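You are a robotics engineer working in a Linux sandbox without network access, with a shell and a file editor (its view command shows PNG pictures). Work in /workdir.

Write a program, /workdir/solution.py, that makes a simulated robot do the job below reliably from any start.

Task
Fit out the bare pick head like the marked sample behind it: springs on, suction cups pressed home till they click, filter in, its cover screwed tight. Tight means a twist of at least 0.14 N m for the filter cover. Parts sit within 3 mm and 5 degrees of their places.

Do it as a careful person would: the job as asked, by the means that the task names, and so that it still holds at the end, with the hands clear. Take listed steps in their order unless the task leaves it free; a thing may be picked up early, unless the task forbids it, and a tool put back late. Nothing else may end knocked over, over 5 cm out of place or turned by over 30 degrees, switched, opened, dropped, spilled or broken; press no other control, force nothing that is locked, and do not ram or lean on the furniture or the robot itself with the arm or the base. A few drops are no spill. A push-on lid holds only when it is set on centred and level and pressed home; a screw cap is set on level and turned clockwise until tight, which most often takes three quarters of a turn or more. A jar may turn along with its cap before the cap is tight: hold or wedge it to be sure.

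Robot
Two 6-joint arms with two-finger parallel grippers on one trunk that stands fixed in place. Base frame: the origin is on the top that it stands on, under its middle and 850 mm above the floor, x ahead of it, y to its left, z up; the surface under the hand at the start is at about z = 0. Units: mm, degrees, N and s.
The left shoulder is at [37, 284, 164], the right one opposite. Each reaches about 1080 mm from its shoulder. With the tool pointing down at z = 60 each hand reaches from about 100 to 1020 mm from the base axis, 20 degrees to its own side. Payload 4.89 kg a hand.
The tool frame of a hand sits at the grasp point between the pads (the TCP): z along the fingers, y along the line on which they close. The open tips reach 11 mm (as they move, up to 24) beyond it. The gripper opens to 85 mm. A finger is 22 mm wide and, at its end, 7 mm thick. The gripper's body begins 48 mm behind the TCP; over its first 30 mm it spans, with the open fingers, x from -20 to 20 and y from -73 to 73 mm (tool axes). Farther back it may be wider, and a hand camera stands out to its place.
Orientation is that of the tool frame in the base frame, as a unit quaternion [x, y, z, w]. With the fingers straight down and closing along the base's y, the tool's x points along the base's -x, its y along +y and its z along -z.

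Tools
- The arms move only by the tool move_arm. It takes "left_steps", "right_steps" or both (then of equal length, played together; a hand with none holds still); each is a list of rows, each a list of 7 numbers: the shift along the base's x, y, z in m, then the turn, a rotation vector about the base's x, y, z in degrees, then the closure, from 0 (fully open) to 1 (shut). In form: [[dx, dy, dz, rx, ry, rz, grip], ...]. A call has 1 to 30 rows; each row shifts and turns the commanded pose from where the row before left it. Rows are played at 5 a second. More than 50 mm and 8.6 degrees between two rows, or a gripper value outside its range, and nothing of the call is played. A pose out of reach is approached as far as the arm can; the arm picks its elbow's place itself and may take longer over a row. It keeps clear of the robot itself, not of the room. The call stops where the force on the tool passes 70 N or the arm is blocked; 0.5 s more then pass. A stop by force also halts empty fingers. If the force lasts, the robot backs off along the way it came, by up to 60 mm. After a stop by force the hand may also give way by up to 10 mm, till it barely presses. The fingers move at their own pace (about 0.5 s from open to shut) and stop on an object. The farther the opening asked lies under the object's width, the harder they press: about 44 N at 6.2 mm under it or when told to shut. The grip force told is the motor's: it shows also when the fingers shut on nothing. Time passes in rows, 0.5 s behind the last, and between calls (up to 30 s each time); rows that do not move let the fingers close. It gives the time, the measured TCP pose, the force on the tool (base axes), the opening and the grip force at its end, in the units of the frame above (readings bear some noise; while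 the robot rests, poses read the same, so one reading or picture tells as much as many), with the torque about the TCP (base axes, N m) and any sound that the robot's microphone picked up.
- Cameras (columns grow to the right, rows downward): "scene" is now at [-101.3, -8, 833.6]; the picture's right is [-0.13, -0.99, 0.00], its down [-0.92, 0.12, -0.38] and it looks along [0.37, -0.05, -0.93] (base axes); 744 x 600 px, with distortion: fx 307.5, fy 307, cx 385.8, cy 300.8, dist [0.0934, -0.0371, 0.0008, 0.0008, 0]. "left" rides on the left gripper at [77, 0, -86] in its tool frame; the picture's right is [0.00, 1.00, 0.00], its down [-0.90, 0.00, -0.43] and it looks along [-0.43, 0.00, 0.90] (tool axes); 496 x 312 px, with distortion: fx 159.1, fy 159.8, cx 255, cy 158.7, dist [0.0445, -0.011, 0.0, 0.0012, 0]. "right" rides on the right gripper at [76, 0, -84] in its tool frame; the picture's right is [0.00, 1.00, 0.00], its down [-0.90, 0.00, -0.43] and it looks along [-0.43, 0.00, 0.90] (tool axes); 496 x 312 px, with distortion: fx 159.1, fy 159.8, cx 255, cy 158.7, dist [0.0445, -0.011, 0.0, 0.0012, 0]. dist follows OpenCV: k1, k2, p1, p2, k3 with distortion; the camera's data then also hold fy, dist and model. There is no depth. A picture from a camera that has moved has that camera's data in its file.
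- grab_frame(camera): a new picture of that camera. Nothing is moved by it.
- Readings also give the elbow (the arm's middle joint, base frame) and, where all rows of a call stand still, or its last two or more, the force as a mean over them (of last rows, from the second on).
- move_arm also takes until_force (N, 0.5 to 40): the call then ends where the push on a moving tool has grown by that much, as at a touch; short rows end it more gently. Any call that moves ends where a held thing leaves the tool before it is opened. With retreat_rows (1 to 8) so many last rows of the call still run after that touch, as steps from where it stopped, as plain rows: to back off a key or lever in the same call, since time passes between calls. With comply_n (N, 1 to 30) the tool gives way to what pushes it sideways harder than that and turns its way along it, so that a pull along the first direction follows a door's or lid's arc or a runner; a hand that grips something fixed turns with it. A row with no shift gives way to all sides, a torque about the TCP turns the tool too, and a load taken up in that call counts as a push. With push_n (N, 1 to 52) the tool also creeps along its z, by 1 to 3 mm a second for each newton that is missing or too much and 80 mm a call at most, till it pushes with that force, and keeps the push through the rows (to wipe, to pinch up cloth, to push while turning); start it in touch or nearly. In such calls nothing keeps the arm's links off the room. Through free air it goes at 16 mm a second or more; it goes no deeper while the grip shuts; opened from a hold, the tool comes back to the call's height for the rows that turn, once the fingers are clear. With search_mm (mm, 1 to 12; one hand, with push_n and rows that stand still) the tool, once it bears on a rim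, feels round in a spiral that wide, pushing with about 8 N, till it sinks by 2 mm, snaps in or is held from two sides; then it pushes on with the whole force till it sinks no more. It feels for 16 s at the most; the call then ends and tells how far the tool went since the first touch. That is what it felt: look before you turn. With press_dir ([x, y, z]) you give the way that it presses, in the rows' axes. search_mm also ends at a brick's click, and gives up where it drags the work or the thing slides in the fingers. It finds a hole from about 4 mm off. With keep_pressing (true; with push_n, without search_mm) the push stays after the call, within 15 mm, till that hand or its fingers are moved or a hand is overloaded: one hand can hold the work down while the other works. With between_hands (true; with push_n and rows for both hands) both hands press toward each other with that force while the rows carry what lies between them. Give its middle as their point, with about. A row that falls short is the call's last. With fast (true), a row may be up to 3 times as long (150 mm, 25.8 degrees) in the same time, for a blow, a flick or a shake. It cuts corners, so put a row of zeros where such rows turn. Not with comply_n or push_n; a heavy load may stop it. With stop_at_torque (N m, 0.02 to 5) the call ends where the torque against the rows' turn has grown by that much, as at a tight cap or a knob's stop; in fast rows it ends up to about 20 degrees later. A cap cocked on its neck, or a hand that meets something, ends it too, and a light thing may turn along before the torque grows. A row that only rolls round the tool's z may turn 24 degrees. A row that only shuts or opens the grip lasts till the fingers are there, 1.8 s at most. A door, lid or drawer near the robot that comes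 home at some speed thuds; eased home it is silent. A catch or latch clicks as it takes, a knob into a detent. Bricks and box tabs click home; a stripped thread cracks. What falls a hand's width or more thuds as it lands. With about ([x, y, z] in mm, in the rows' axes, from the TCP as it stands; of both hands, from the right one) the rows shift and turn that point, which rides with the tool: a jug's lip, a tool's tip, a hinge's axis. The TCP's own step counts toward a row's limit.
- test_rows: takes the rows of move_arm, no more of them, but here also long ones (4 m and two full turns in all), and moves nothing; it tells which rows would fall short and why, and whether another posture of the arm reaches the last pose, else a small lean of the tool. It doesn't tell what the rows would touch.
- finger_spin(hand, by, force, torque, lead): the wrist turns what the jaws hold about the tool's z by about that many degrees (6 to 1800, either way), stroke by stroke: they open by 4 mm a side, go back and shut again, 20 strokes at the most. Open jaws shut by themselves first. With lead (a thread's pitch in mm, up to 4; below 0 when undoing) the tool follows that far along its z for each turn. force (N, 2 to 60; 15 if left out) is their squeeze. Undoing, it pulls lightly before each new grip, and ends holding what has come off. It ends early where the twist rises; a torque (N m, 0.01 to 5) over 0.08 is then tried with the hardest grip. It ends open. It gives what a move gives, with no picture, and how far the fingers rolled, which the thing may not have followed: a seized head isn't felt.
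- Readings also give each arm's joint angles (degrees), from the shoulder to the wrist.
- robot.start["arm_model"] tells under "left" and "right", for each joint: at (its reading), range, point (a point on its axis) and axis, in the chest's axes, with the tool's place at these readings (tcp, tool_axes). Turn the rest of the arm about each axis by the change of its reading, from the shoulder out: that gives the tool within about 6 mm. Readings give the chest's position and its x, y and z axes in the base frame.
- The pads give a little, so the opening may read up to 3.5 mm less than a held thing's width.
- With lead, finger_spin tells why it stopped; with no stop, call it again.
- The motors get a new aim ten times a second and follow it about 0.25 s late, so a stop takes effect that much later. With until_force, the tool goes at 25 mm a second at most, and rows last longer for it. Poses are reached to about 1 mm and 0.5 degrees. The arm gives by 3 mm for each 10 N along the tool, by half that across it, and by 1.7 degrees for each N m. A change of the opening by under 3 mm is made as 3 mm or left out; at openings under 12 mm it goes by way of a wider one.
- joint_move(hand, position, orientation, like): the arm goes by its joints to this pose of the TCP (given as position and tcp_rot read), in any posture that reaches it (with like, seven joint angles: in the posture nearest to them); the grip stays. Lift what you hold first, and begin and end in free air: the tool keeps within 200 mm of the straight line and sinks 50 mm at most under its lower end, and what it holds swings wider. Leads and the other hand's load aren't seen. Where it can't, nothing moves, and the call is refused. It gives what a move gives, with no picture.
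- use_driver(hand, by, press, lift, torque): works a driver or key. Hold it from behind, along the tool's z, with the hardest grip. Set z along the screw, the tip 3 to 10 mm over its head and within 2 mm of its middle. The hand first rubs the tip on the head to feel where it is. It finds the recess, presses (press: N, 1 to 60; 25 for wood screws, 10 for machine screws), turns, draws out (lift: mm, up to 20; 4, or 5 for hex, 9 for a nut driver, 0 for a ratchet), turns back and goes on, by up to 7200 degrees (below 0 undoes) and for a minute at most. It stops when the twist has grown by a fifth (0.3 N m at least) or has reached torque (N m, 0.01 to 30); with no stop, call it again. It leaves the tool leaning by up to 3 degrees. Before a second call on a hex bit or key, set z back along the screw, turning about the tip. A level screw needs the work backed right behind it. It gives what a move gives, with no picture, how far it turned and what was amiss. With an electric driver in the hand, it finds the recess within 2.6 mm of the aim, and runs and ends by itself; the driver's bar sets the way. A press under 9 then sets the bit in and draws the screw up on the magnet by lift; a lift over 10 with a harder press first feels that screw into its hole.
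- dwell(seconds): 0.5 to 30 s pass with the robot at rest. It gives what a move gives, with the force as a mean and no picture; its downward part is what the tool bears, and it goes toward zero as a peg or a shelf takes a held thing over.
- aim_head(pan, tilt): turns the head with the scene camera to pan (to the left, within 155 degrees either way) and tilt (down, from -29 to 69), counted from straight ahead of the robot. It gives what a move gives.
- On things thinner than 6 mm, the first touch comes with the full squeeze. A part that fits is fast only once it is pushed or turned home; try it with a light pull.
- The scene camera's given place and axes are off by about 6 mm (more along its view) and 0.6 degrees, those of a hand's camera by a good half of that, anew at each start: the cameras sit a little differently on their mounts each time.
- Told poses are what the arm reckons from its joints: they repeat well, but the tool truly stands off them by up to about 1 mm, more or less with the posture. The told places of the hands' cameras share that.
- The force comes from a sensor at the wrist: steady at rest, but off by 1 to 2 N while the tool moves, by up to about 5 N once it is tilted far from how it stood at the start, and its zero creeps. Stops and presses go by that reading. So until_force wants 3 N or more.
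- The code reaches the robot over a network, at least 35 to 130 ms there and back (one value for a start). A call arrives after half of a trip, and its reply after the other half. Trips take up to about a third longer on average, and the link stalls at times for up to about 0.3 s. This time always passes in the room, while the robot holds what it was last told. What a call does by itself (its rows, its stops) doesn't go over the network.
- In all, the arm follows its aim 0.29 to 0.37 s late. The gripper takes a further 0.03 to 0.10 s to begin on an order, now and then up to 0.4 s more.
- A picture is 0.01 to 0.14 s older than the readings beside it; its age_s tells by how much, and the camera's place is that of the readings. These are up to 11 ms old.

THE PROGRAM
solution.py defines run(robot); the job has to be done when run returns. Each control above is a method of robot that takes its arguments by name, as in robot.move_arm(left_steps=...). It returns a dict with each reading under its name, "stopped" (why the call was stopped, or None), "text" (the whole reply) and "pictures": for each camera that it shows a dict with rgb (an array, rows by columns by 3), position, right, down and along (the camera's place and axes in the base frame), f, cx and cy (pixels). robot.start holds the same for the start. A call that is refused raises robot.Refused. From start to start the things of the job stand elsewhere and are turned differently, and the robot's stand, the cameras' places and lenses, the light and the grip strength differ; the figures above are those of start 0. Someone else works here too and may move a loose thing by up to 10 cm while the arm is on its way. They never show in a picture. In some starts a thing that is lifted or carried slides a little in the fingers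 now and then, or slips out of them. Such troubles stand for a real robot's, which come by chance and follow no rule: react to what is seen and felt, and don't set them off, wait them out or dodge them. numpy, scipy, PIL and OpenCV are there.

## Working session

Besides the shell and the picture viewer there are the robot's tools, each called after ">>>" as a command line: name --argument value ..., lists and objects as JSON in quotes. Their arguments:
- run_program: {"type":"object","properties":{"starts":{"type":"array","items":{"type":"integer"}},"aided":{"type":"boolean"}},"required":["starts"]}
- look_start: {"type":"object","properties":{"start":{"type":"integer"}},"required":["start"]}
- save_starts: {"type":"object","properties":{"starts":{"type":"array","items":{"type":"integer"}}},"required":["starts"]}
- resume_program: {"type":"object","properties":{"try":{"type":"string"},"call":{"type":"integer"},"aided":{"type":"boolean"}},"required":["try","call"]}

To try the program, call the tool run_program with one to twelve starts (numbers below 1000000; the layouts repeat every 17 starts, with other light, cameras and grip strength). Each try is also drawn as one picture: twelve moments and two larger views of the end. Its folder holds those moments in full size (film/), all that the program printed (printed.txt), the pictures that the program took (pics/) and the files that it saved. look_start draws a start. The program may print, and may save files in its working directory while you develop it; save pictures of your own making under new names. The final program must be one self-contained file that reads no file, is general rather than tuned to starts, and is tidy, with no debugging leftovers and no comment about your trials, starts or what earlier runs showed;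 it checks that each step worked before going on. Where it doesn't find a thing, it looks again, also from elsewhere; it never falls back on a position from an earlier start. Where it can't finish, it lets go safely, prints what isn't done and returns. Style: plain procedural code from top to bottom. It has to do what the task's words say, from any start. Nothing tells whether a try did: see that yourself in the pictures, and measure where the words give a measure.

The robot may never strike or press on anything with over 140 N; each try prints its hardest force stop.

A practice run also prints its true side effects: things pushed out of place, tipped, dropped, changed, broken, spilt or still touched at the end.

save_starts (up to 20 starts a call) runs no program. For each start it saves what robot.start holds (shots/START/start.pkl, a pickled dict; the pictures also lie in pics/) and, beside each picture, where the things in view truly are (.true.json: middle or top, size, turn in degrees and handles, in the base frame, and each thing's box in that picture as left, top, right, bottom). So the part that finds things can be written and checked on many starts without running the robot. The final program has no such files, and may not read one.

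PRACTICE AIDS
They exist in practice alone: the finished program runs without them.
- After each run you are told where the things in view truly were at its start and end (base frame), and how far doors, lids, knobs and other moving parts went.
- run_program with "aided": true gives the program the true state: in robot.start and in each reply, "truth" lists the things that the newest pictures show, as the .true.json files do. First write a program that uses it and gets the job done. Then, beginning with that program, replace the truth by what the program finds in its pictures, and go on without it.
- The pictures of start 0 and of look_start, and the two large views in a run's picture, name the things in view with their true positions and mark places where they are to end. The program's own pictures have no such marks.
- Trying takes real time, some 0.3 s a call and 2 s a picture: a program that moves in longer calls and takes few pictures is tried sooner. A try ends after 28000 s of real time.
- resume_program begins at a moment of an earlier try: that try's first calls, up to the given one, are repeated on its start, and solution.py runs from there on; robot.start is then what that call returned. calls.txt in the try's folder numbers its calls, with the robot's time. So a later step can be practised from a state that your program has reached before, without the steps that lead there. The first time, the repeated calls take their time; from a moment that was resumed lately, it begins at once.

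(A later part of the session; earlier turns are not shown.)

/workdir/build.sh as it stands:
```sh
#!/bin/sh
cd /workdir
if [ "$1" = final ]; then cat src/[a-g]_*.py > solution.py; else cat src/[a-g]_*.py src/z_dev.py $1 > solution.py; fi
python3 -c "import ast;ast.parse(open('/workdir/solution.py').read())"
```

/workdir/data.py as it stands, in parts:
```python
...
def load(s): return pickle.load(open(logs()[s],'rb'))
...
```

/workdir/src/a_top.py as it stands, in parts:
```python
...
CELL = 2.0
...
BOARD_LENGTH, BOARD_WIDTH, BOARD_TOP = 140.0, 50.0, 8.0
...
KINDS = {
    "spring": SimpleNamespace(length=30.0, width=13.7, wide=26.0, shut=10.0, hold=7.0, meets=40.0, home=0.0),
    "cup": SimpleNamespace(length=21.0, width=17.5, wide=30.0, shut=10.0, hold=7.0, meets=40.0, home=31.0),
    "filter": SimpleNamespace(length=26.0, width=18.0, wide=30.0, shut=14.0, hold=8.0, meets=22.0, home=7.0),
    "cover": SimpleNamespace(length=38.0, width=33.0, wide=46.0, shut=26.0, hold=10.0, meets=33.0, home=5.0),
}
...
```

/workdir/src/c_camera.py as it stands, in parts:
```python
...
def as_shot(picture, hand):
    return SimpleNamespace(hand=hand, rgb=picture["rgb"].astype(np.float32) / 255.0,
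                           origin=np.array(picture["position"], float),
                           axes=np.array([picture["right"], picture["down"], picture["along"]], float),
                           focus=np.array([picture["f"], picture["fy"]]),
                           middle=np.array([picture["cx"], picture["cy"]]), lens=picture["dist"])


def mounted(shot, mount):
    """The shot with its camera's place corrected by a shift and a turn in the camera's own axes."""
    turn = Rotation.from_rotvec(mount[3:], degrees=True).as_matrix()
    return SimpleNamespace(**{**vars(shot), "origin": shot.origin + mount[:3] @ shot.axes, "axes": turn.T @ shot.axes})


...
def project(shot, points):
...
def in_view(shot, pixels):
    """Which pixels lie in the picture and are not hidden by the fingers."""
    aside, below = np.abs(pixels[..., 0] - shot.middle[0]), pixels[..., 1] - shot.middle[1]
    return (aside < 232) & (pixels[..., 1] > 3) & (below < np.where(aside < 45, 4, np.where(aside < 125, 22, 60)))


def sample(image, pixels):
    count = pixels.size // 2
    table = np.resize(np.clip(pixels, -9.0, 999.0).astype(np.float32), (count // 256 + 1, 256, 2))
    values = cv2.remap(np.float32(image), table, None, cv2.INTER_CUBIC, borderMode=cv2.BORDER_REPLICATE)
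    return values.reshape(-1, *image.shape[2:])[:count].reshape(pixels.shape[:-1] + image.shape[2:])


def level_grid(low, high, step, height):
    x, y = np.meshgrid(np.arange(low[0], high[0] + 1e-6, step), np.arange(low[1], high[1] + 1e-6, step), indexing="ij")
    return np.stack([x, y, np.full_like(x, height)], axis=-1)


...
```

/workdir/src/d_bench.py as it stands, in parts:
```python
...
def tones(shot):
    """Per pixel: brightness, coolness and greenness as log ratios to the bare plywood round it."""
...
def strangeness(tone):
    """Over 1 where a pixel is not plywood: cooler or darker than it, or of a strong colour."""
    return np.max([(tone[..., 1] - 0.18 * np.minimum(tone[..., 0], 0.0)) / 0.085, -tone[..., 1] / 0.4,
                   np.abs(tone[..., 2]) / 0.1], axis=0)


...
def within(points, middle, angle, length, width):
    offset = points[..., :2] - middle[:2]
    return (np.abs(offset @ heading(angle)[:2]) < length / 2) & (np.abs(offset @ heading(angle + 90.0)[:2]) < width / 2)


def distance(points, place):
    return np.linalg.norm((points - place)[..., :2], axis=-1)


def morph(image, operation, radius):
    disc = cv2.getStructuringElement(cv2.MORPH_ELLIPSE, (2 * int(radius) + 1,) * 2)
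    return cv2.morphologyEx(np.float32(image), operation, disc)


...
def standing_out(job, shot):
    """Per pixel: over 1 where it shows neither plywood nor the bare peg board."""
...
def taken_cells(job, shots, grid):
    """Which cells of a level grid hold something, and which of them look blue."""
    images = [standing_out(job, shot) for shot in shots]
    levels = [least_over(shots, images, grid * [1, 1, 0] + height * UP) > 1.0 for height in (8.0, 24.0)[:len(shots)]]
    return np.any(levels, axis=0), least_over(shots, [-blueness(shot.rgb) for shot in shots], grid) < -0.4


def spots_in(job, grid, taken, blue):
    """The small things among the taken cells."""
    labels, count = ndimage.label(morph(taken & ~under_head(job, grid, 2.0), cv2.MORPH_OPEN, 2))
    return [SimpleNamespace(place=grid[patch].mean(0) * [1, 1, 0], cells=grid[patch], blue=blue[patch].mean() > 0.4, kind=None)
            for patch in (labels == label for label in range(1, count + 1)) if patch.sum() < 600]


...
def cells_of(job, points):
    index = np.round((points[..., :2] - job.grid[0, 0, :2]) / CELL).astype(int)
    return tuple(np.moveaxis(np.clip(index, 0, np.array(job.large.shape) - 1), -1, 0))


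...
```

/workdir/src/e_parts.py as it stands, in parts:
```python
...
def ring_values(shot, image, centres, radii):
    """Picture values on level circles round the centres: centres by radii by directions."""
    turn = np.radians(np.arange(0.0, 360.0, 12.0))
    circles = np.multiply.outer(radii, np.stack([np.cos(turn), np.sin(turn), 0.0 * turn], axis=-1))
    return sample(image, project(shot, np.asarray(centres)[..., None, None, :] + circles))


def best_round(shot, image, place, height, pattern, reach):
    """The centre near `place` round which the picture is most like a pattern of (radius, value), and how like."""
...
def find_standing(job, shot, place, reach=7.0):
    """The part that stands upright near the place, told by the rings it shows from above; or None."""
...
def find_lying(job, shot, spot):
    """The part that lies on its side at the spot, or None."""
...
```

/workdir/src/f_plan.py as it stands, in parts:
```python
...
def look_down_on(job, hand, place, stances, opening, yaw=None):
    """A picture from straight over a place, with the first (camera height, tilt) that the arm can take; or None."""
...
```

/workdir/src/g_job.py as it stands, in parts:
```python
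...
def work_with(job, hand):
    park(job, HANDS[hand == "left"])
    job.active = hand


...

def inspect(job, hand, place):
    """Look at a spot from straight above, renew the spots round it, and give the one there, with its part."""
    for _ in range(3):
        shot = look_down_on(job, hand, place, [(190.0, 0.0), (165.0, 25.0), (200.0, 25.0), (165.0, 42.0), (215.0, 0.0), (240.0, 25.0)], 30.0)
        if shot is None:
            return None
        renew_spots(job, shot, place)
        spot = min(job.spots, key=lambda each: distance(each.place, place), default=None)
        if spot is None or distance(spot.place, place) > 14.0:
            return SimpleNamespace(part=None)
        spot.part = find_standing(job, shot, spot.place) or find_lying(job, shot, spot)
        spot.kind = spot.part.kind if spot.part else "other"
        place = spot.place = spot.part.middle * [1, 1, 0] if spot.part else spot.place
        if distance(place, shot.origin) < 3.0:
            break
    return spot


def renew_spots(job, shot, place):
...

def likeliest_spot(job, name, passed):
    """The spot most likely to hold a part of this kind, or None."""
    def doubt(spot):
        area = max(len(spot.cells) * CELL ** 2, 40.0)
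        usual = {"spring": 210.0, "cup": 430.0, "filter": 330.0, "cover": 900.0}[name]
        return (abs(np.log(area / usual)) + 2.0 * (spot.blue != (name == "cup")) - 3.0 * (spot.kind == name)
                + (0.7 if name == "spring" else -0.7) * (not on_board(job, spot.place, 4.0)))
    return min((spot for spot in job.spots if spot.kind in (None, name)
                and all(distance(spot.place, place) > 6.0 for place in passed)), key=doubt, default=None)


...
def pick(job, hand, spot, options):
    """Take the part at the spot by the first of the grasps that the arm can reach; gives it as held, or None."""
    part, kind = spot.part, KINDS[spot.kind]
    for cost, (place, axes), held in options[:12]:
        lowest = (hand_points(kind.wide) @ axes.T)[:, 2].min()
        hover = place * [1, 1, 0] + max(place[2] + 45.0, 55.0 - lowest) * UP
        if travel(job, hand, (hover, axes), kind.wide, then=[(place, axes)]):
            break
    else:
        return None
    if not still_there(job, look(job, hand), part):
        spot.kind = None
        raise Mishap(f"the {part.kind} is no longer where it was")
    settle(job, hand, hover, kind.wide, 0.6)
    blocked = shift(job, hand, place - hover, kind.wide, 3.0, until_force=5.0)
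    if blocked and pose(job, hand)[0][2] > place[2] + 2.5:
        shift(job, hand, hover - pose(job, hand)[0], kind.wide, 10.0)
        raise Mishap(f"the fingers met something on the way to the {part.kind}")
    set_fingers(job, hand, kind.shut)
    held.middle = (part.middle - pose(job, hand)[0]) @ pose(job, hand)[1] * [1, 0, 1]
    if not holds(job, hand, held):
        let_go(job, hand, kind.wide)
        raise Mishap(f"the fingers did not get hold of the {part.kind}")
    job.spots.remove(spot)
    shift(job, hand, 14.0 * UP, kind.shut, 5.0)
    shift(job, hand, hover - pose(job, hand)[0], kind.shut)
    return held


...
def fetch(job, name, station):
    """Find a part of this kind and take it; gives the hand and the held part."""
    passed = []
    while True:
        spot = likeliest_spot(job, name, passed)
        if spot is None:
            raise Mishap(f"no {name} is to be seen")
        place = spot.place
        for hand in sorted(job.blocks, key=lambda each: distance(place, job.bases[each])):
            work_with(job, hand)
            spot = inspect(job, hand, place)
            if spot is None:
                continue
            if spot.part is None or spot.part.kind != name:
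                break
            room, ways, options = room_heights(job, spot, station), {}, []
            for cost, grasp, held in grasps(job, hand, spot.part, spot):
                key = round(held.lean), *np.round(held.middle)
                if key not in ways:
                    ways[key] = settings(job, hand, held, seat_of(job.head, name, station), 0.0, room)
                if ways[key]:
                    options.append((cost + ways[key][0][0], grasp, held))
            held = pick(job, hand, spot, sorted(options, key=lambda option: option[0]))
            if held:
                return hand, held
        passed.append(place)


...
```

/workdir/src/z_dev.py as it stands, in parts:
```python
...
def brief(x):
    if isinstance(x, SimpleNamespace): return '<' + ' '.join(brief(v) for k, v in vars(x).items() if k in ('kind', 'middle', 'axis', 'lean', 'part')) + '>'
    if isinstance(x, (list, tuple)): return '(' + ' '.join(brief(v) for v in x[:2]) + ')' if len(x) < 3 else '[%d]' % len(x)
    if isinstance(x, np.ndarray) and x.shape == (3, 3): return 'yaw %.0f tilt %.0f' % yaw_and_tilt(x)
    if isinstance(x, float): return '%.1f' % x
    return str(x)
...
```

```bash
cd /workdir && cat src/c_camera.py src/d_bench.py src/e_parts.py src/z_dev.py lib.py data.py
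```

```text
# ---------------------------------------------------------------- the cameras

def as_shot(picture, hand):
    return SimpleNamespace(hand=hand, rgb=picture["rgb"].astype(np.float32) / 255.0,
                           origin=np.array(picture["position"], float),
                           axes=np.array([picture["right"], picture["down"], picture["along"]], float),
                           focus=np.array([picture["f"], picture["fy"]]),
                           middle=np.array([picture["cx"], picture["cy"]]), lens=picture["dist"])


def mounted(shot, mount):
    """The shot with its camera's place corrected by a shift and a turn in the camera's own axes."""
    turn = Rotation.from_rotvec(mount[3:], degrees=True).as_matrix()
    return SimpleNamespace(**{**vars(shot), "origin": shot.origin + mount[:3] @ shot.axes, "axes": turn.T @ shot.axes})


def look(job, hand):
    return mounted(as_shot(job.robot.grab_frame(camera=hand)["pictures"][hand], hand), job.mounts[hand])


def project(shot, points):
    local = (np.asarray(points, float) - shot.origin) @ shot.axes.T
    depth = np.maximum(local[..., 2], 0.45 * np.hypot(local[..., 0], local[..., 1]) + 1e-6)
    x, y = local[..., 0] / depth, local[..., 1] / depth
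    k1, k2, p1, p2, k3 = shot.lens
    rr = x * x + y * y
    bulge = 1.0 + rr * (k1 + rr * (k2 + rr * k3))
    return shot.middle + shot.focus * np.stack([x * bulge + 2 * p1 * x * y + p2 * (rr + 2 * x * x),
                                                y * bulge + p1 * (rr + 2 * y * y) + 2 * p2 * x * y], axis=-1)


def in_view(shot, pixels):
    """Which pixels lie in the picture and are not hidden by the fingers."""
    aside, below = np.abs(pixels[..., 0] - shot.middle[0]), pixels[..., 1] - shot.middle[1]
    return (aside < 232) & (pixels[..., 1] > 3) & (below < np.where(aside < 45, 4, np.where(aside < 125, 22, 60)))


def sample(image, pixels):
    count = pixels.size // 2
    table = np.resize(np.clip(pixels, -9.0, 999.0).astype(np.float32), (count // 256 + 1, 256, 2))
    values = cv2.remap(np.float32(image), table, None, cv2.INTER_CUBIC, borderMode=cv2.BORDER_REPLICATE)
    return values.reshape(-1, *image.shape[2:])[:count].reshape(pixels.shape[:-1] + image.shape[2:])


def level_grid(low, high, step, height):
    x, y = np.meshgrid(np.arange(low[0], high[0] + 1e-6, step), np.arange(low[1], high[1] + 1e-6, step), indexing="ij")
    return np.stack([x, y, np.full_like(x, height)], axis=-1)


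def redness(rgb):
    return (rgb[..., 0] - rgb[..., 1]) / (rgb[..., 0] + 0.08)


def blueness(rgb):
    return (rgb[..., 2] - rgb[..., 0]) / (rgb[..., 2] + 0.08)


# ---------------------------------------------------------------- the pick head

def on_head(head, along, across=0.0, height=0.0):
    """A point by its distance from the block's middle towards the spindles, to their left, and over its top."""
    return (head[:3] + np.multiply.outer(along, heading(head[3])) + np.multiply.outer(across, heading(head[3] + 90.0))
            + np.multiply.outer(height, UP))


def find_head(shot):
    """The red block that has a brass boss and no cups: its top's middle, heading, length and width, or None."""
    grid = level_grid(shot.origin - 450.0, shot.origin + 450.0, 2.0, BLOCK_TOP)
    pixels = project(shot, grid)
    rgb, seen = sample(shot.rgb, pixels), in_view(shot, pixels)
    red = ndimage.binary_closing((redness(rgb) > 0.45) & seen, np.ones((5, 5)))
    labels, count = ndimage.label(red)
    for label in np.flatnonzero(np.bincount(labels.ravel())[1:] > 1200) + 1:
        patch = labels == label
        middle, sides, angle = cv2.minAreaRect(grid[patch][:, :2].astype(np.float32))
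        head = np.array([*middle, BLOCK_TOP, angle + 90.0 * (sides[1] > sides[0]), BLOCK_LENGTH, BLOCK_WIDTH])
        around = ndimage.binary_dilation(patch, iterations=3)
        if (abs(max(sides) - BLOCK_LENGTH) > 16.0 or abs(min(sides) - BLOCK_WIDTH) > 16.0 or not seen[around].all()
                or (blueness(rgb[ndimage.binary_dilation(patch, iterations=12)]) > 0.4).sum() > 60):
            continue
        ends = [sample(shot.rgb, project(shot, on_head(head, way * BOSS + np.linspace(-9, 9, 7), 0.0, 5.0)))
                for way in (1, -1)]
        brass = [np.mean(end[:, 1] - end[:, 2]) for end in ends]
        if max(brass) - min(brass) > 0.05:
            head[3] += 180.0 * (brass[1] > brass[0])
            return head
    return None


def outline(head):
    """Points round the block's top, and the outward direction at each."""
    lengthwise, crosswise = np.linspace(-0.47, 0.47, 40) * head[4], np.linspace(-0.36, 0.36, 12) * head[5]
    points = [on_head(head, lengthwise, way * head[5] / 2) for way in (1, -1)]
    points += [on_head(head, way * head[4] / 2, crosswise) for way in (1, -1)]
    outward = [np.tile(heading(head[3] + turn), (len(side), 1)) for turn, side in zip((90, -90, 0, 180), points)]
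    return np.vstack(points), np.vstack(outward)


def trace_outline(shot, head, reach):
    """Where the red top ends in the picture, within `reach` pixels of where it is thought to."""
    points, outward = outline(head)
    pixels = project(shot, points)
    across = (project(shot, points + np.cross(outward, UP)) - pixels)[:, ::-1] * [1, -1]
    across *= np.sign(((project(shot, points + outward) - pixels) * across).sum(1))[:, None]
    across /= np.linalg.norm(across, axis=1)[:, None]
    steps = np.arange(-reach - 0.75, reach + 0.8, 0.25)
    profile = sample(shot.rgb[..., 0] - shot.rgb[..., 1], pixels[:, None] + steps[:, None] * across[:, None])
    fall, rows = profile[:, :-6] - profile[:, 6:], np.arange(len(points))
    best = np.clip(fall.argmax(1), 1, fall.shape[1] - 2)
    before, peak, after = (fall[rows, best + k] for k in (-1, 0, 1))
    offset = steps[best + 3] + 0.125 * np.clip((before - after) / np.minimum(before - 2 * peak + after, -1e-6), -2, 2)
    side_hidden = ((shot.origin - points) * outward).sum(1) < 3.0
    usable = side_hidden & in_view(shot, pixels) & (peak > 0.3 * np.percentile(peak, 75)) & (peak > 0.02)
    return pixels + offset[:, None] * across, across, usable


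def softened(misses, scale):
    """Misses shrunk so that stray ones have little say in a least squares fit."""
    return np.sign(misses) * scale * np.sqrt(np.log1p((misses / scale) ** 2))


def fit_head(shots, head, doubt, mount_doubt, reaches):
    """Fit the block and a correction of the camera's mount to the outline; also tells the share of it that fits."""
    prior, spread = np.r_[head, np.zeros(6)], np.r_[doubt, mount_doubt]
    free = spread > 0
    values = prior.copy()

    def misses(change, traces):
        values[free] = prior[free] + change * spread[free]
        points = outline(values[:6])[0]
        return np.concatenate([((project(mounted(shot, values[6:]), points) - edge) * across).sum(1)[usable]
                               for shot, (edge, across, usable) in zip(shots, traces)])

    change = np.zeros(free.sum())
    for reach in reaches:
        traces = [trace_outline(mounted(shot, values[6:]), values[:6], reach) for shot in shots]
        change = least_squares(lambda each: np.r_[softened(misses(each, traces), 0.2 * reach), 0.3 * each], change).x
        left = misses(change, traces)
    return values[:6], values[6:], (np.abs(left) < 0.6).sum() / max(len(left), 25 * len(shots))


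# ---------------------------------------------------------------- the bench

def tones(shot):
    """Per pixel: brightness, coolness and greenness as log ratios to the bare plywood round it."""
    logs = np.log(cv2.GaussianBlur(shot.rgb, (0, 0), 0.7) + 0.04)
    tone = np.stack([logs.mean(-1), logs[..., 2] - logs[..., 0], logs @ np.float32([-0.55, 1.0, -0.45])], axis=-1)
    seen = in_view(shot, np.dstack(np.indices(logs.shape[:2])[::-1]))
    wood = seen & (tone[..., 0] > -1.45) & (np.abs(tone[..., 1] + 0.45) < 0.35) & (np.abs(tone[..., 2]) < 0.09)
    usual = np.median(tone[wood], axis=0) if wood.any() else np.float32([-0.6, -0.35, 0.0])
    wood = (seen & (np.abs(tone - usual) < [0.4, 0.1, 0.04]).all(-1)).astype(np.float32)
    nearby = cv2.GaussianBlur((tone - usual) * wood[..., None], (0, 0), 18)
    return tone - usual - nearby / (cv2.GaussianBlur(wood, (0, 0), 18)[..., None] + 0.02)


def strangeness(tone):
    """Over 1 where a pixel is not plywood: cooler or darker than it, or of a strong colour."""
    return np.max([(tone[..., 1] - 0.18 * np.minimum(tone[..., 0], 0.0)) / 0.085, -tone[..., 1] / 0.4,
                   np.abs(tone[..., 2]) / 0.1], axis=0)


def least_over(shots, images, points, unseen=9.0):
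    """The least value that any picture shows at each point; far views count for less."""
    least = np.full(points.shape[:-1], unseen)
    for shot, image in zip(shots, images):
        pixels = project(shot, points)
        far = np.maximum(np.linalg.norm((points - shot.origin)[..., :2], axis=-1) - 190.0, 0.0) / 150.0
        least = np.where(in_view(shot, pixels), np.minimum(least, sample(image, pixels) + far), least)
    return least


def within(points, middle, angle, length, width):
    offset = points[..., :2] - middle[:2]
    return (np.abs(offset @ heading(angle)[:2]) < length / 2) & (np.abs(offset @ heading(angle + 90.0)[:2]) < width / 2)


def distance(points, place):
    return np.linalg.norm((points - place)[..., :2], axis=-1)


def morph(image, operation, radius):
    disc = cv2.getStructuringElement(cv2.MORPH_ELLIPSE, (2 * int(radius) + 1,) * 2)
    return cv2.morphologyEx(np.float32(image), operation, disc)


def best_rectangle(image, grid, length, width, band, allowed):
    """Middle, heading and contrast of the rectangle that stands out most from the band round it."""
    step = grid[1, 0, 0] - grid[0, 0, 0]
    half = np.ceil((np.hypot(length, width) / 2 + 1.5 * band) / step) * step
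    near, best = level_grid([-half, -half], [half, half], step, 0.0), (None, 0.0, -np.inf)
    for angle in np.arange(0.0, 180.0, 2.0):
        outside = np.maximum(np.abs(near @ heading(angle)) - length / 2, np.abs(near @ heading(angle + 90.0)) - width / 2)
        inner = np.clip(0.5 - outside / step, 0.0, 1.0)
        outer = np.clip(0.5 - (outside - band) / step, 0.0, 1.0) - inner
        score = cv2.filter2D(np.float32(image), -1, np.float32(inner / inner.sum() - outer / outer.sum()))[allowed]
        if score.max() > best[2]:
            best = (grid[allowed][score.argmax()], angle, float(score.max()))
    return best


def on_board(job, points, margin=0.0):
    if job.board is None:
        return np.zeros(points.shape[:-1], bool)
    return within(points, *job.board, BOARD_LENGTH + 2 * margin, BOARD_WIDTH + 2 * margin)


def under_head(job, points, margin=0.0):
    return within(points, job.head, job.head[3], PLATE_LENGTH + 2 * margin, PLATE_WIDTH + 2 * margin)


def standing_out(job, shot):
    """Per pixel: over 1 where it shows neither plywood nor the bare peg board."""
    tone = tones(shot)
    value = strangeness(tone)
    if job.board is None:
        return value
    middle, angle = job.board
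    corners = np.array([[1, 1], [1, -1], [-1, -1], [-1, 1]]) * [BOARD_LENGTH / 2 + 3, BOARD_WIDTH / 2 + 3]
    rim = middle + np.linspace(corners, np.roll(corners, 1, axis=0), 9).reshape(-1, 2) @ [heading(angle), heading(angle + 90.0)]
    pixels = np.int32(project(shot, np.vstack([rim, rim - BOARD_TOP * UP])) + 0.5)
    board = cv2.fillConvexPoly(np.zeros(value.shape, np.uint8), cv2.convexHull(pixels), 1) > 0
    if not board.any():
        return value
    lighter = (tone[..., 0] - np.percentile(tone[..., 0][board], 25)) / 0.2
    steel = np.minimum(lighter, (tone[..., 1] + 0.1 * np.minimum(tone[..., 0], 0.0)) / 0.09)
    return np.where(board, morph(np.maximum(steel, blueness(shot.rgb) / 0.35), cv2.MORPH_CLOSE, 3), value)


def taken_cells(job, shots, grid):
    """Which cells of a level grid hold something, and which of them look blue."""
    images = [standing_out(job, shot) for shot in shots]
    levels = [least_over(shots, images, grid * [1, 1, 0] + height * UP) > 1.0 for height in (8.0, 24.0)[:len(shots)]]
    return np.any(levels, axis=0), least_over(shots, [-blueness(shot.rgb) for shot in shots], grid) < -0.4


def spots_in(job, grid, taken, blue):
    """The small things among the taken cells."""
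    labels, count = ndimage.label(morph(taken & ~under_head(job, grid, 2.0), cv2.MORPH_OPEN, 2))
    return [SimpleNamespace(place=grid[patch].mean(0) * [1, 1, 0], cells=grid[patch], blue=blue[patch].mean() > 0.4, kind=None)
            for patch in (labels == label for label in range(1, count + 1)) if patch.sum() < 600]


def map_bench(job, shots):
    """Note the peg board, the large things and the spots where small things are."""
    job.grid = grid = level_grid(job.head[:2] - [400.0, 640.0], job.head[:2] + [360.0, 640.0], CELL, BOARD_TOP)
    all_tones = [tones(shot) for shot in shots]
    other = (least_over(shots, [strangeness(tone) for tone in all_tones], grid) > 1.0) & ~under_head(job, grid, 2.0)
    dark = morph(least_over(shots, [-tone[..., 0] for tone in all_tones], grid) > 0.45, cv2.MORPH_CLOSE, 5)
    middle, angle, contrast = best_rectangle(other * (0.6 + 0.4 * dark), grid, BOARD_LENGTH, BOARD_WIDTH, 8.0, other)
    job.board = (middle, angle) if contrast > 0.6 else None
    taken, blue = taken_cells(job, shots, grid)
    solid = morph(taken & ~under_head(job, grid, 2.0) & ~on_board(job, grid, 2.0), cv2.MORPH_CLOSE, 3)
    job.large = morph(morph(solid, cv2.MORPH_OPEN, 22.0 / CELL), cv2.MORPH_DILATE, 4) * solid > 0
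    job.spots = spots_in(job, grid, taken & ~job.large, blue)
    for peg in pegs(job):
        if all(distance(spot.place, peg) > 15.0 for spot in job.spots):
            job.spots.append(SimpleNamespace(place=peg * [1, 1, 0], cells=np.zeros((0, 3)), blue=False, kind=None))


def pegs(job):
    return [] if job.board is None else [job.board[0] + along * heading(job.board[1]) for along in PEGS]


def cells_of(job, points):
    index = np.round((points[..., :2] - job.grid[0, 0, :2]) / CELL).astype(int)
    return tuple(np.moveaxis(np.clip(index, 0, np.array(job.large.shape) - 1), -1, 0))


def room_heights(job, but_spot=None, but_station=None):
    """How high things stand on each cell, and the same with ever wider margins round them."""
    grid, head = job.grid, job.head
    heights = np.max([BOARD_TOP * on_board(job, grid), 6.0 * under_head(job, grid),
                      22.0 * within(grid, head, head[3], BLOCK_LENGTH + 22.0, PLATE_WIDTH),
                      BLOCK_TOP * within(grid, head, head[3], BLOCK_LENGTH, BLOCK_WIDTH), 92.0 * job.large], axis=0)
    for peg in pegs(job):
        if but_spot is None or distance(but_spot.place, peg) > 6.0:
            heights[distance(grid, peg) < 3.0] = 19.0
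    for spot in job.spots:
        if spot is not but_spot:
            heights[cells_of(job, spot.cells)] = 40.0
    for station in (*SPINDLES, BOSS):
        if station != but_station:
            heights[distance(grid, on_head(head, station)) < (18.0 if station == BOSS else 9.5)] = 80.0
    return [morph(heights, cv2.MORPH_DILATE, margin / CELL) for margin in (2.0, 4.0, 8.0, 14.0)]


# ---------------------------------------------------------------- the parts

def ring_values(shot, image, centres, radii):
    """Picture values on level circles round the centres: centres by radii by directions."""
    turn = np.radians(np.arange(0.0, 360.0, 12.0))
    circles = np.multiply.outer(radii, np.stack([np.cos(turn), np.sin(turn), 0.0 * turn], axis=-1))
    return sample(image, project(shot, np.asarray(centres)[..., None, None, :] + circles))


def best_round(shot, image, place, height, pattern, reach):
    """The centre near `place` round which the picture is most like a pattern of (radius, value), and how like."""
    radii = np.linspace(pattern[0][0], pattern[-1][0], 10)
    wanted = np.interp(radii, *np.transpose(pattern))[:, None]
    wanted = (wanted - wanted.mean()) / wanted.std()
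    for span, step in ((reach, 0.8), (0.8, 0.1)):
        centres = level_grid(place[:2] - span, place[:2] + span, step, height).reshape(-1, 3)
        values = ring_values(shot, image, centres, radii)
        likeness = (values * wanted).mean((1, 2)) / (values.std((1, 2)) + 0.004)
        place = centres[likeness.argmax()]
    return place, likeness.max()


def support(job, place):
    return BOARD_TOP * float(on_board(job, place, 1.0))


def standing(job, kind, place):
    middle = place * [1, 1, 0] + (support(job, place) + KINDS[kind].length / 2) * UP
    return SimpleNamespace(kind=kind, middle=middle, axis=UP)


def find_standing(job, shot, place, reach=7.0):
    """The part that stands upright near the place, told by the rings it shows from above; or None."""
    grey, floor = shot.rgb.mean(-1), support(job, place)
    centre, likeness = best_round(shot, blueness(shot.rgb), place, floor + 21.0, [(5, 1), (7.5, 1), (10, 0), (12, 0)], reach)
    if likeness > 0.9 and ring_values(shot, blueness(shot.rgb), centre, [1.5, 5.0]).mean(-1).min() > 0.4:
        return standing(job, "cup", centre)
    centre, likeness = best_round(shot, grey, place, floor + 28.0, [(3, 0), (3.6, 0.1), (5.4, 1), (6, 1), (6.4, 0.85)], reach)
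    hole, ring, rim, beside = np.median(ring_values(shot, grey, centre, [2.0, 5.7, 7.5, 10.7]), axis=-1)
    if likeness > 0.68 and hole < 0.65 * ring and np.median(ring_values(shot, strangeness(tones(shot)), centre, [5.7])) > 1.0:
        return standing(job, "filter" if rim > 0.85 * ring and rim > 1.22 * beside else "spring", centre)
    centre, likeness = best_round(shot, grey, place, floor + 3.0, [(14.8, 0.6), (15.6, 0.5), (17.2, 0), (19, 0.6), (20.5, 1)], reach)
    return standing(job, "cover", centre) if likeness > 0.55 else None


def find_lying(job, shot, spot):
    """The part that lies on its side at the spot, or None."""
    kind = KINDS["spring"]
    grid = level_grid(spot.place[:2] - 40.0, spot.place[:2] + 40.0, 0.5, support(job, spot.place) + kind.width / 2)
    image = np.clip(sample(standing_out(job, shot), project(shot, grid)) / 2.0, 0.0, 1.0)
    image[under_head(job, grid, 1.0)] = 0.0
    middle, angle, contrast = best_rectangle(image, grid, kind.length, kind.width, 4.0, distance(grid, spot.place) < 9.0)
    return SimpleNamespace(kind="spring", middle=middle, axis=heading(angle)) if contrast > 0.5 else None


# ================= dev wrapper
import pickle, time, traceback
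np.set_printoptions(suppress=True, precision=1, linewidth=220)
LOG, NOTES, STACK, TRUTH = [], [], [], {}
def say(*a): NOTES.append(' '.join(str(x) for x in a))
SHORT = {'spindle spring': 'spr', 'suction cup': 'cup', 'filter cartridge': 'fil', 'filter cover': 'cov'}
class Spy:
    def __init__(s, r): s.r = r; s.n = 0; s.last = r.start
    def __getattr__(s, name):
        f = getattr(s.r, name)
        if name in ('start', 'Refused'): return f
        def call(**k):
            r = f(**k); s.n += 1
            if name == 'grab_frame':
                h = k['camera']; p = dict(r['pictures'][h])
                p.update(hand=h, tag='/'.join(STACK), n=s.n, truth=[t for t in r.get('truth', []) if t['name'] in SHORT or 'head' in t['name'] or 'board' in t['name']],
                         tool=(np.array(s.last[h + '_position']), Rotation.from_quat(s.last[h + '_tcp_rot']).as_matrix()), width=s.last[h + '_grip_width'], held=getattr(JOB[0], 'dev_held', None))
                LOG.append(p)
                if p['width'] < 34 and STACK and STACK[-1] in ('sight_head', 'check_grip'):
                    for t in p['truth']:
                        loc = (np.array(t['centre']) - p['tool'][0]) @ p['tool'][1]
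                        if t['name'] in SHORT and np.linalg.norm(loc) < 45: say('     #', s.n, 'true in hand', SHORT[t['name']], loc, 'tilt', t.get('tilt'), 'model', p['held'].middle if p['held'] else None)
            elif name != 'test_rows':
                s.last = r
                extra = [l for l in r['text'].splitlines() if l.startswith('heard')]
                if extra or (r['stopped'] and 'until_force' not in k): say('     #', s.n, STACK[-1:], name, r['stopped'], extra)
            return r
        return call
JOB = [None]
def brief(x):
    if isinstance(x, SimpleNamespace): return '<' + ' '.join(brief(v) for k, v in vars(x).items() if k in ('kind', 'middle', 'axis', 'lean', 'part')) + '>'
    if isinstance(x, (list, tuple)): return '(' + ' '.join(brief(v) for v in x[:2]) + ')' if len(x) < 3 else '[%d]' % len(x)
    if isinstance(x, np.ndarray) and x.shape == (3, 3): return 'yaw %.0f tilt %.0f' % yaw_and_tilt(x)
    if isinstance(x, float): return '%.1f' % x
    return str(x)
def traced(name, show=True):
    f = globals()[name]
    def g(job, *a, **k):
        JOB[0] = job; STACK.append(name); n0 = job.robot.n
        try: r = f(job, *a, **k)
        except Exception as e:
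            if not getattr(e, 'said', 0): say(' ' * len(STACK), '#', job.robot.n, name, 'RAISED', repr(e)); e.said = 1
            raise
        finally: STACK.pop()
        h = job.active; extra = ''
        if name == 'pick': job.dev_held = r; extra = 'w %.1f F %.0f %s' % (job.reading[h + '_grip_width'], job.reading[h + '_finger_force'], brief(pose(job, h)[1]))
        if name == 'carry': extra = 'w %.1f F %.0f' % (job.reading[h + '_grip_width'], job.reading[h + '_finger_force'])
        if name == 'lower_onto': extra = 'feet %s share %.2f' % (getattr(job, 'feet', ''), getattr(job, 'share', 0)); job.feet = []
        if name == 'calibrate': extra = '%s %s' % (job.mounts[h], job.head)
        if name == 'survey': extra = 'board %s spots %s' % (brief(job.board), [(int(s.place[0]), int(s.place[1]), len(s.cells) * 4) for s in job.spots])
        if name == 'screw_cover': extra = 'twist %s' % getattr(job, 'twist', None)
        if show: say(' ' * len(STACK), '#%d-%d t%.0f' % (n0, job.robot.n, job.reading['t']), name, ' '.join(brief(x) for x in a if not isinstance(x, list))[:70], '->', brief(r), extra)
        return r
    globals()[name] = g
for _n in ('calibrate', 'survey', 'inspect', 'pick', 'carry', 'lower_onto', 'press_home', 'screw_cover', 'set_aside', 'check_grip', 'is_fitted'):
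    if _n in globals(): traced(_n)
for _n in ('sight_head', 'locate_head'): traced(_n, False)
_run = run
def run(robot):
    spy = Spy(robot)
    try: _run(spy)
    except Exception: say(traceback.format_exc()); print('CRASH', traceback.format_exc()[-600:])
    job = JOB[0]
    pickle.dump((LOG, {k: v for k, v in vars(job).items() if k not in ('robot', 'reading', 'grid')}), open('log.pkl', 'wb'))
    open('notes.txt', 'w').write('\n'.join(NOTES) + '\n')
import glob,time,sys,pickle
from data import *
for _f in sorted(glob.glob('/workdir/src/[a-g]_*.py')):
    exec(compile(open(_f).read(),_f,'exec'))
np.set_printoptions(suppress=True,precision=2,linewidth=220)
import pickle,glob,re,numpy as np
def logs():
    d={}
    for f in glob.glob('runs/01[123]_start*/log.pkl'):
        d[int(re.search(r'start(\d+)',f).group(1))]=f
    return dict(sorted(d.items()))
def load(s): return pickle.load(open(logs()[s],'rb'))
def known(L):
    out=[]
    for p in L:
        for t in p['truth']:
            if not any(k['name']==t['name'] and np.linalg.norm(np.subtract(k['centre'],t['centre']))<3 for k in out): out.append(t)
    return out
```

```bash
cd /workdir && cat > t_a.py <<'E'
from lib import *
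L,J=pickle.load(open('runs/014_start5/log.pkl','rb'))
job=SimpleNamespace(**J)
print(job.board)
ims=[]
for p in L:
    if p['tag'].endswith('inspect') and 86<p['n']<97 or p['n'] in (286,310):
        print(p['n'],p['tag'],np.round(p['position']),[(t['name'][:9],t['centre'],t.get('tilt')) for t in p['truth'] if np.hypot(t['centre'][0]-p['position'][0],t['centre'][1]-p['position'][1])<60])
        sh=mounted(as_shot(p,p['hand']),job.mounts[p['hand']])
        g=level_grid(sh.origin[:2]-60,sh.origin[:2]+60,0.4,30)
        ims.append(np.clip(sample(sh.rgb,project(sh,g)),0,1)[::-1,::-1])
cv2.imwrite('view/a.png',np.hstack(ims)[...,::-1]*255)
E
python t_a.py
```

```text
(array([328.17, 212.74,   8.  ]), np.float64(84.0))
90 inspect [334. 262. 187.] [('spindle s', [331.0, 257.0, 23.0], 0), ('spindle s', [309.0, 227.0, 23.0], 0), ('peg board', [327.0, 212.0, 9.0], 0)]
93 inspect [311. 230. 187.] [('spindle s', [331.0, 257.0, 23.0], 0), ('spindle s', [309.0, 227.0, 23.0], 0), ('peg board', [327.0, 212.0, 9.0], 0)]
96 inspect [235. 155. 187.] [('spindle s', [233.0, 150.0, 15.0], 0)]
286 inspect [337. 260. 187.] [('spindle s', [331.0, 257.0, 23.0], 0), ('spindle s', [309.0, 227.0, 23.0], 0), ('peg board', [327.0, 212.0, 9.0], 0)]
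310 inspect [312. 222. 187.] [('spindle s', [309.0, 227.0, 23.0], 0), ('peg board', [327.0, 212.0, 9.0], 0)][ WARN:0@0.678] global loadsave.cpp:1063 imwrite_ Unsupported depth image for selected encoder is fallbacked to CV_8U.
```

View /workdir/view/a.png

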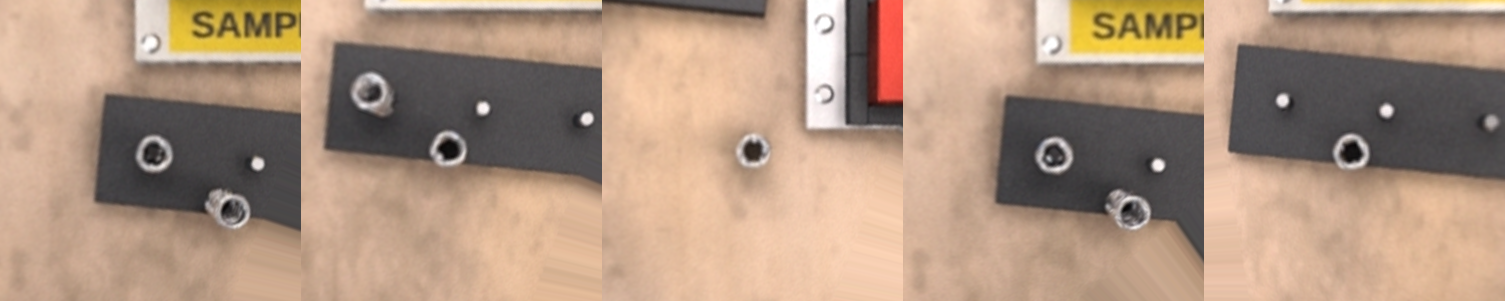

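```bash
cd /workdir && cat > t_a.py <<'E'
from lib import *
L,J=pickle.load(open('runs/014_start5/log.pkl','rb'))
job=SimpleNamespace(**J)
job.grid=level_grid(job.head[:2] - [400.0, 640.0], job.head[:2] + [360.0, 640.0], CELL, BOARD_TOP)
ims=[]
for p in L:
    if p['n'] in (90,93,286,310):
        sh=mounted(as_shot(p,p['hand']),job.mounts[p['hand']])
        place=sh.origin*[1,1,0]
        renew_spots(job,sh,place)
        print(p['n'],sh.origin,[(s.place,len(s.cells)) for s in job.spots if distance(s.place,place)<50], find_standing(job,sh,place))
        grey=sh.rgb.mean(-1)
        centre, likeness = best_round(sh, grey, place, 8 + 28.0, [(3, 0), (3.6, 0.1), (5.4, 1), (6, 1), (6.4, 0.85)], 7)
        print(centre,likeness,np.median(ring_values(sh, grey, centre, [2.0, 5.7, 7.5, 10.7]), axis=-1),np.median(ring_values(sh, strangeness(tones(sh)), centre, [5.7])))
        g=level_grid(sh.origin[:2]-60,sh.origin[:2]+60,0.4,16)
        ims.append(np.clip(sample(standing_out(job,sh),project(sh,g))/2,0,1)[::-1,::-1])
cv2.imwrite('view/a.png',np.uint8(np.hstack(ims)*255))
E
python t_a.py
```

```text
90 [333.26 258.58 190.6 ] [(array([310.39, 225.96,   0.  ]), 46), (array([328.17, 212.74,   0.  ]), 0)] namespace(kind='spring', middle=array([331.86, 257.18,  23.  ]), axis=array([0., 0., 1.]))
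[331.86 257.18  36.  ] 0.9235133973854308 [0.21 0.72 0.31 0.25] 3.1969886
93 [309.54 226.28 190.79] [] namespace(kind='spring', middle=array([310.04, 227.08,  23.  ]), axis=array([0., 0., 1.]))
[310.04 227.08  36.  ] 0.9250724760106763 [0.05 0.77 0.35 0.29] 3.336915
286 [333.91 257.53 191.12] [(array([331.66, 256.7 ,   0.  ]), 58)] namespace(kind='spring', middle=array([331.81, 257.33,  23.  ]), axis=array([0., 0., 1.]))
[331.81 257.33  36.  ] 0.9082637590410502 [0.25 0.75 0.31 0.25] 3.3378687
310 [310.54 225.84 191.  ] [(array([331.66, 256.7 ,   0.  ]), 58)] namespace(kind='spring', middle=array([309.84, 227.04,  23.  ]), axis=array([0., 0., 1.]))
[309.84 227.04  36.  ] 0.9223792735527261 [0.07 0.77 0.33 0.28] 3.340807
```

```bash
cd /workdir && python - <<'E'
import re
s=open('src/g_job.py').read()
old=s[s.index('def inspect(job, hand, place):'):s.index('def likeliest_spot')]
new='''def inspect(job, hand, spot):
    """Look at a spot from straight above and note what is there; tells whether the hand could get that view."""
    for _ in range(3):
        shot = look_down_on(job, hand, spot.place, [(190.0, 0.0), (165.0, 25.0), (200.0, 25.0), (165.0, 42.0), (215.0, 0.0), (240.0, 25.0)], 30.0)
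        if shot is None:
            return False
        grid = level_grid(spot.place[:2] - 90.0, spot.place[:2] + 90.0, CELL, BOARD_TOP + 8.0)
        taken, blue = taken_cells(job, [shot], grid)
        taken = morph(taken & in_view(shot, project(shot, grid)) & ~job.large[cells_of(job, grid)], cv2.MORPH_CLOSE, 2) > 0
        fresh = [each for each in spots_in(job, grid, taken, blue) if distance(each.place, spot.place) < 60.0]
        job.spots += [each for each in fresh if all(distance(each.place, old.place) > 14.0 for old in job.spots)]
        spot.part = find_standing(job, shot, spot.place)
        same = min(fresh, key=lambda each: distance(each.place, spot.place), default=None)
        if spot.part is None and (same is None or distance(same.place, spot.place) > 14.0):
            job.spots.remove(spot)
            return True
        if spot.part is None:
            spot.place, spot.cells = same.place, same.cells
            spot.part = find_standing(job, shot, spot.place) or find_lying(job, shot, spot)
        spot.kind = spot.part.kind if spot.part else "other"
        if spot.part:
            spot.place, spot.cells = spot.part.middle * [1, 1, 0], grid[covered_by(spot.part, grid)]
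        if distance(spot.place, shot.origin) < 3.0:
            break
    return True


def covered_by(part, points):
    kind = KINDS[part.kind]
    if abs(part.axis[2]) > 0.5:
        return distance(points, part.middle) < kind.width / 2 + 1.0
    return within(points, part.middle, np.degrees(np.arctan2(part.axis[1], part.axis[0])), kind.length + 2.0, kind.width + 2.0)


'''
s=s.replace(old,new)
old=s[s.index('        place = spot.place\n        for hand in sorted(job.blocks'):s.index('            room, ways, options = room_heights')]
new='''        for hand in sorted(job.blocks, key=lambda each: distance(spot.place, job.bases[each])):
            work_with(job, hand)
            if not inspect(job, hand, spot):
                continue
            if spot.part is None or spot.part.kind != name:
                break
'''
s=s.replace(old,new)
s=s.replace("        passed.append(place)\n","        passed.append(spot.place)\n")
s=s.replace("    job.spots.remove(spot)\n    shift","    job.spots = [each for each in job.spots if each is not spot]\n    shift")
s=s.replace("            job.spots.remove(spot)\n","            job.spots = [each for each in job.spots if each is not spot]\n")
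open('src/g_job.py','w').write(s)
s=open('src/z_dev.py').read()
s=s.replace("if name == 'carry':","if name == 'inspect': extra = brief(getattr(a[1], 'part', None)) + ' at ' + str(a[1].place[:2]); a = a[:1]\n        if name == 'carry':")
open('src/z_dev.py','w').write(s)
E
./build.sh
```

```text
(no output)
```

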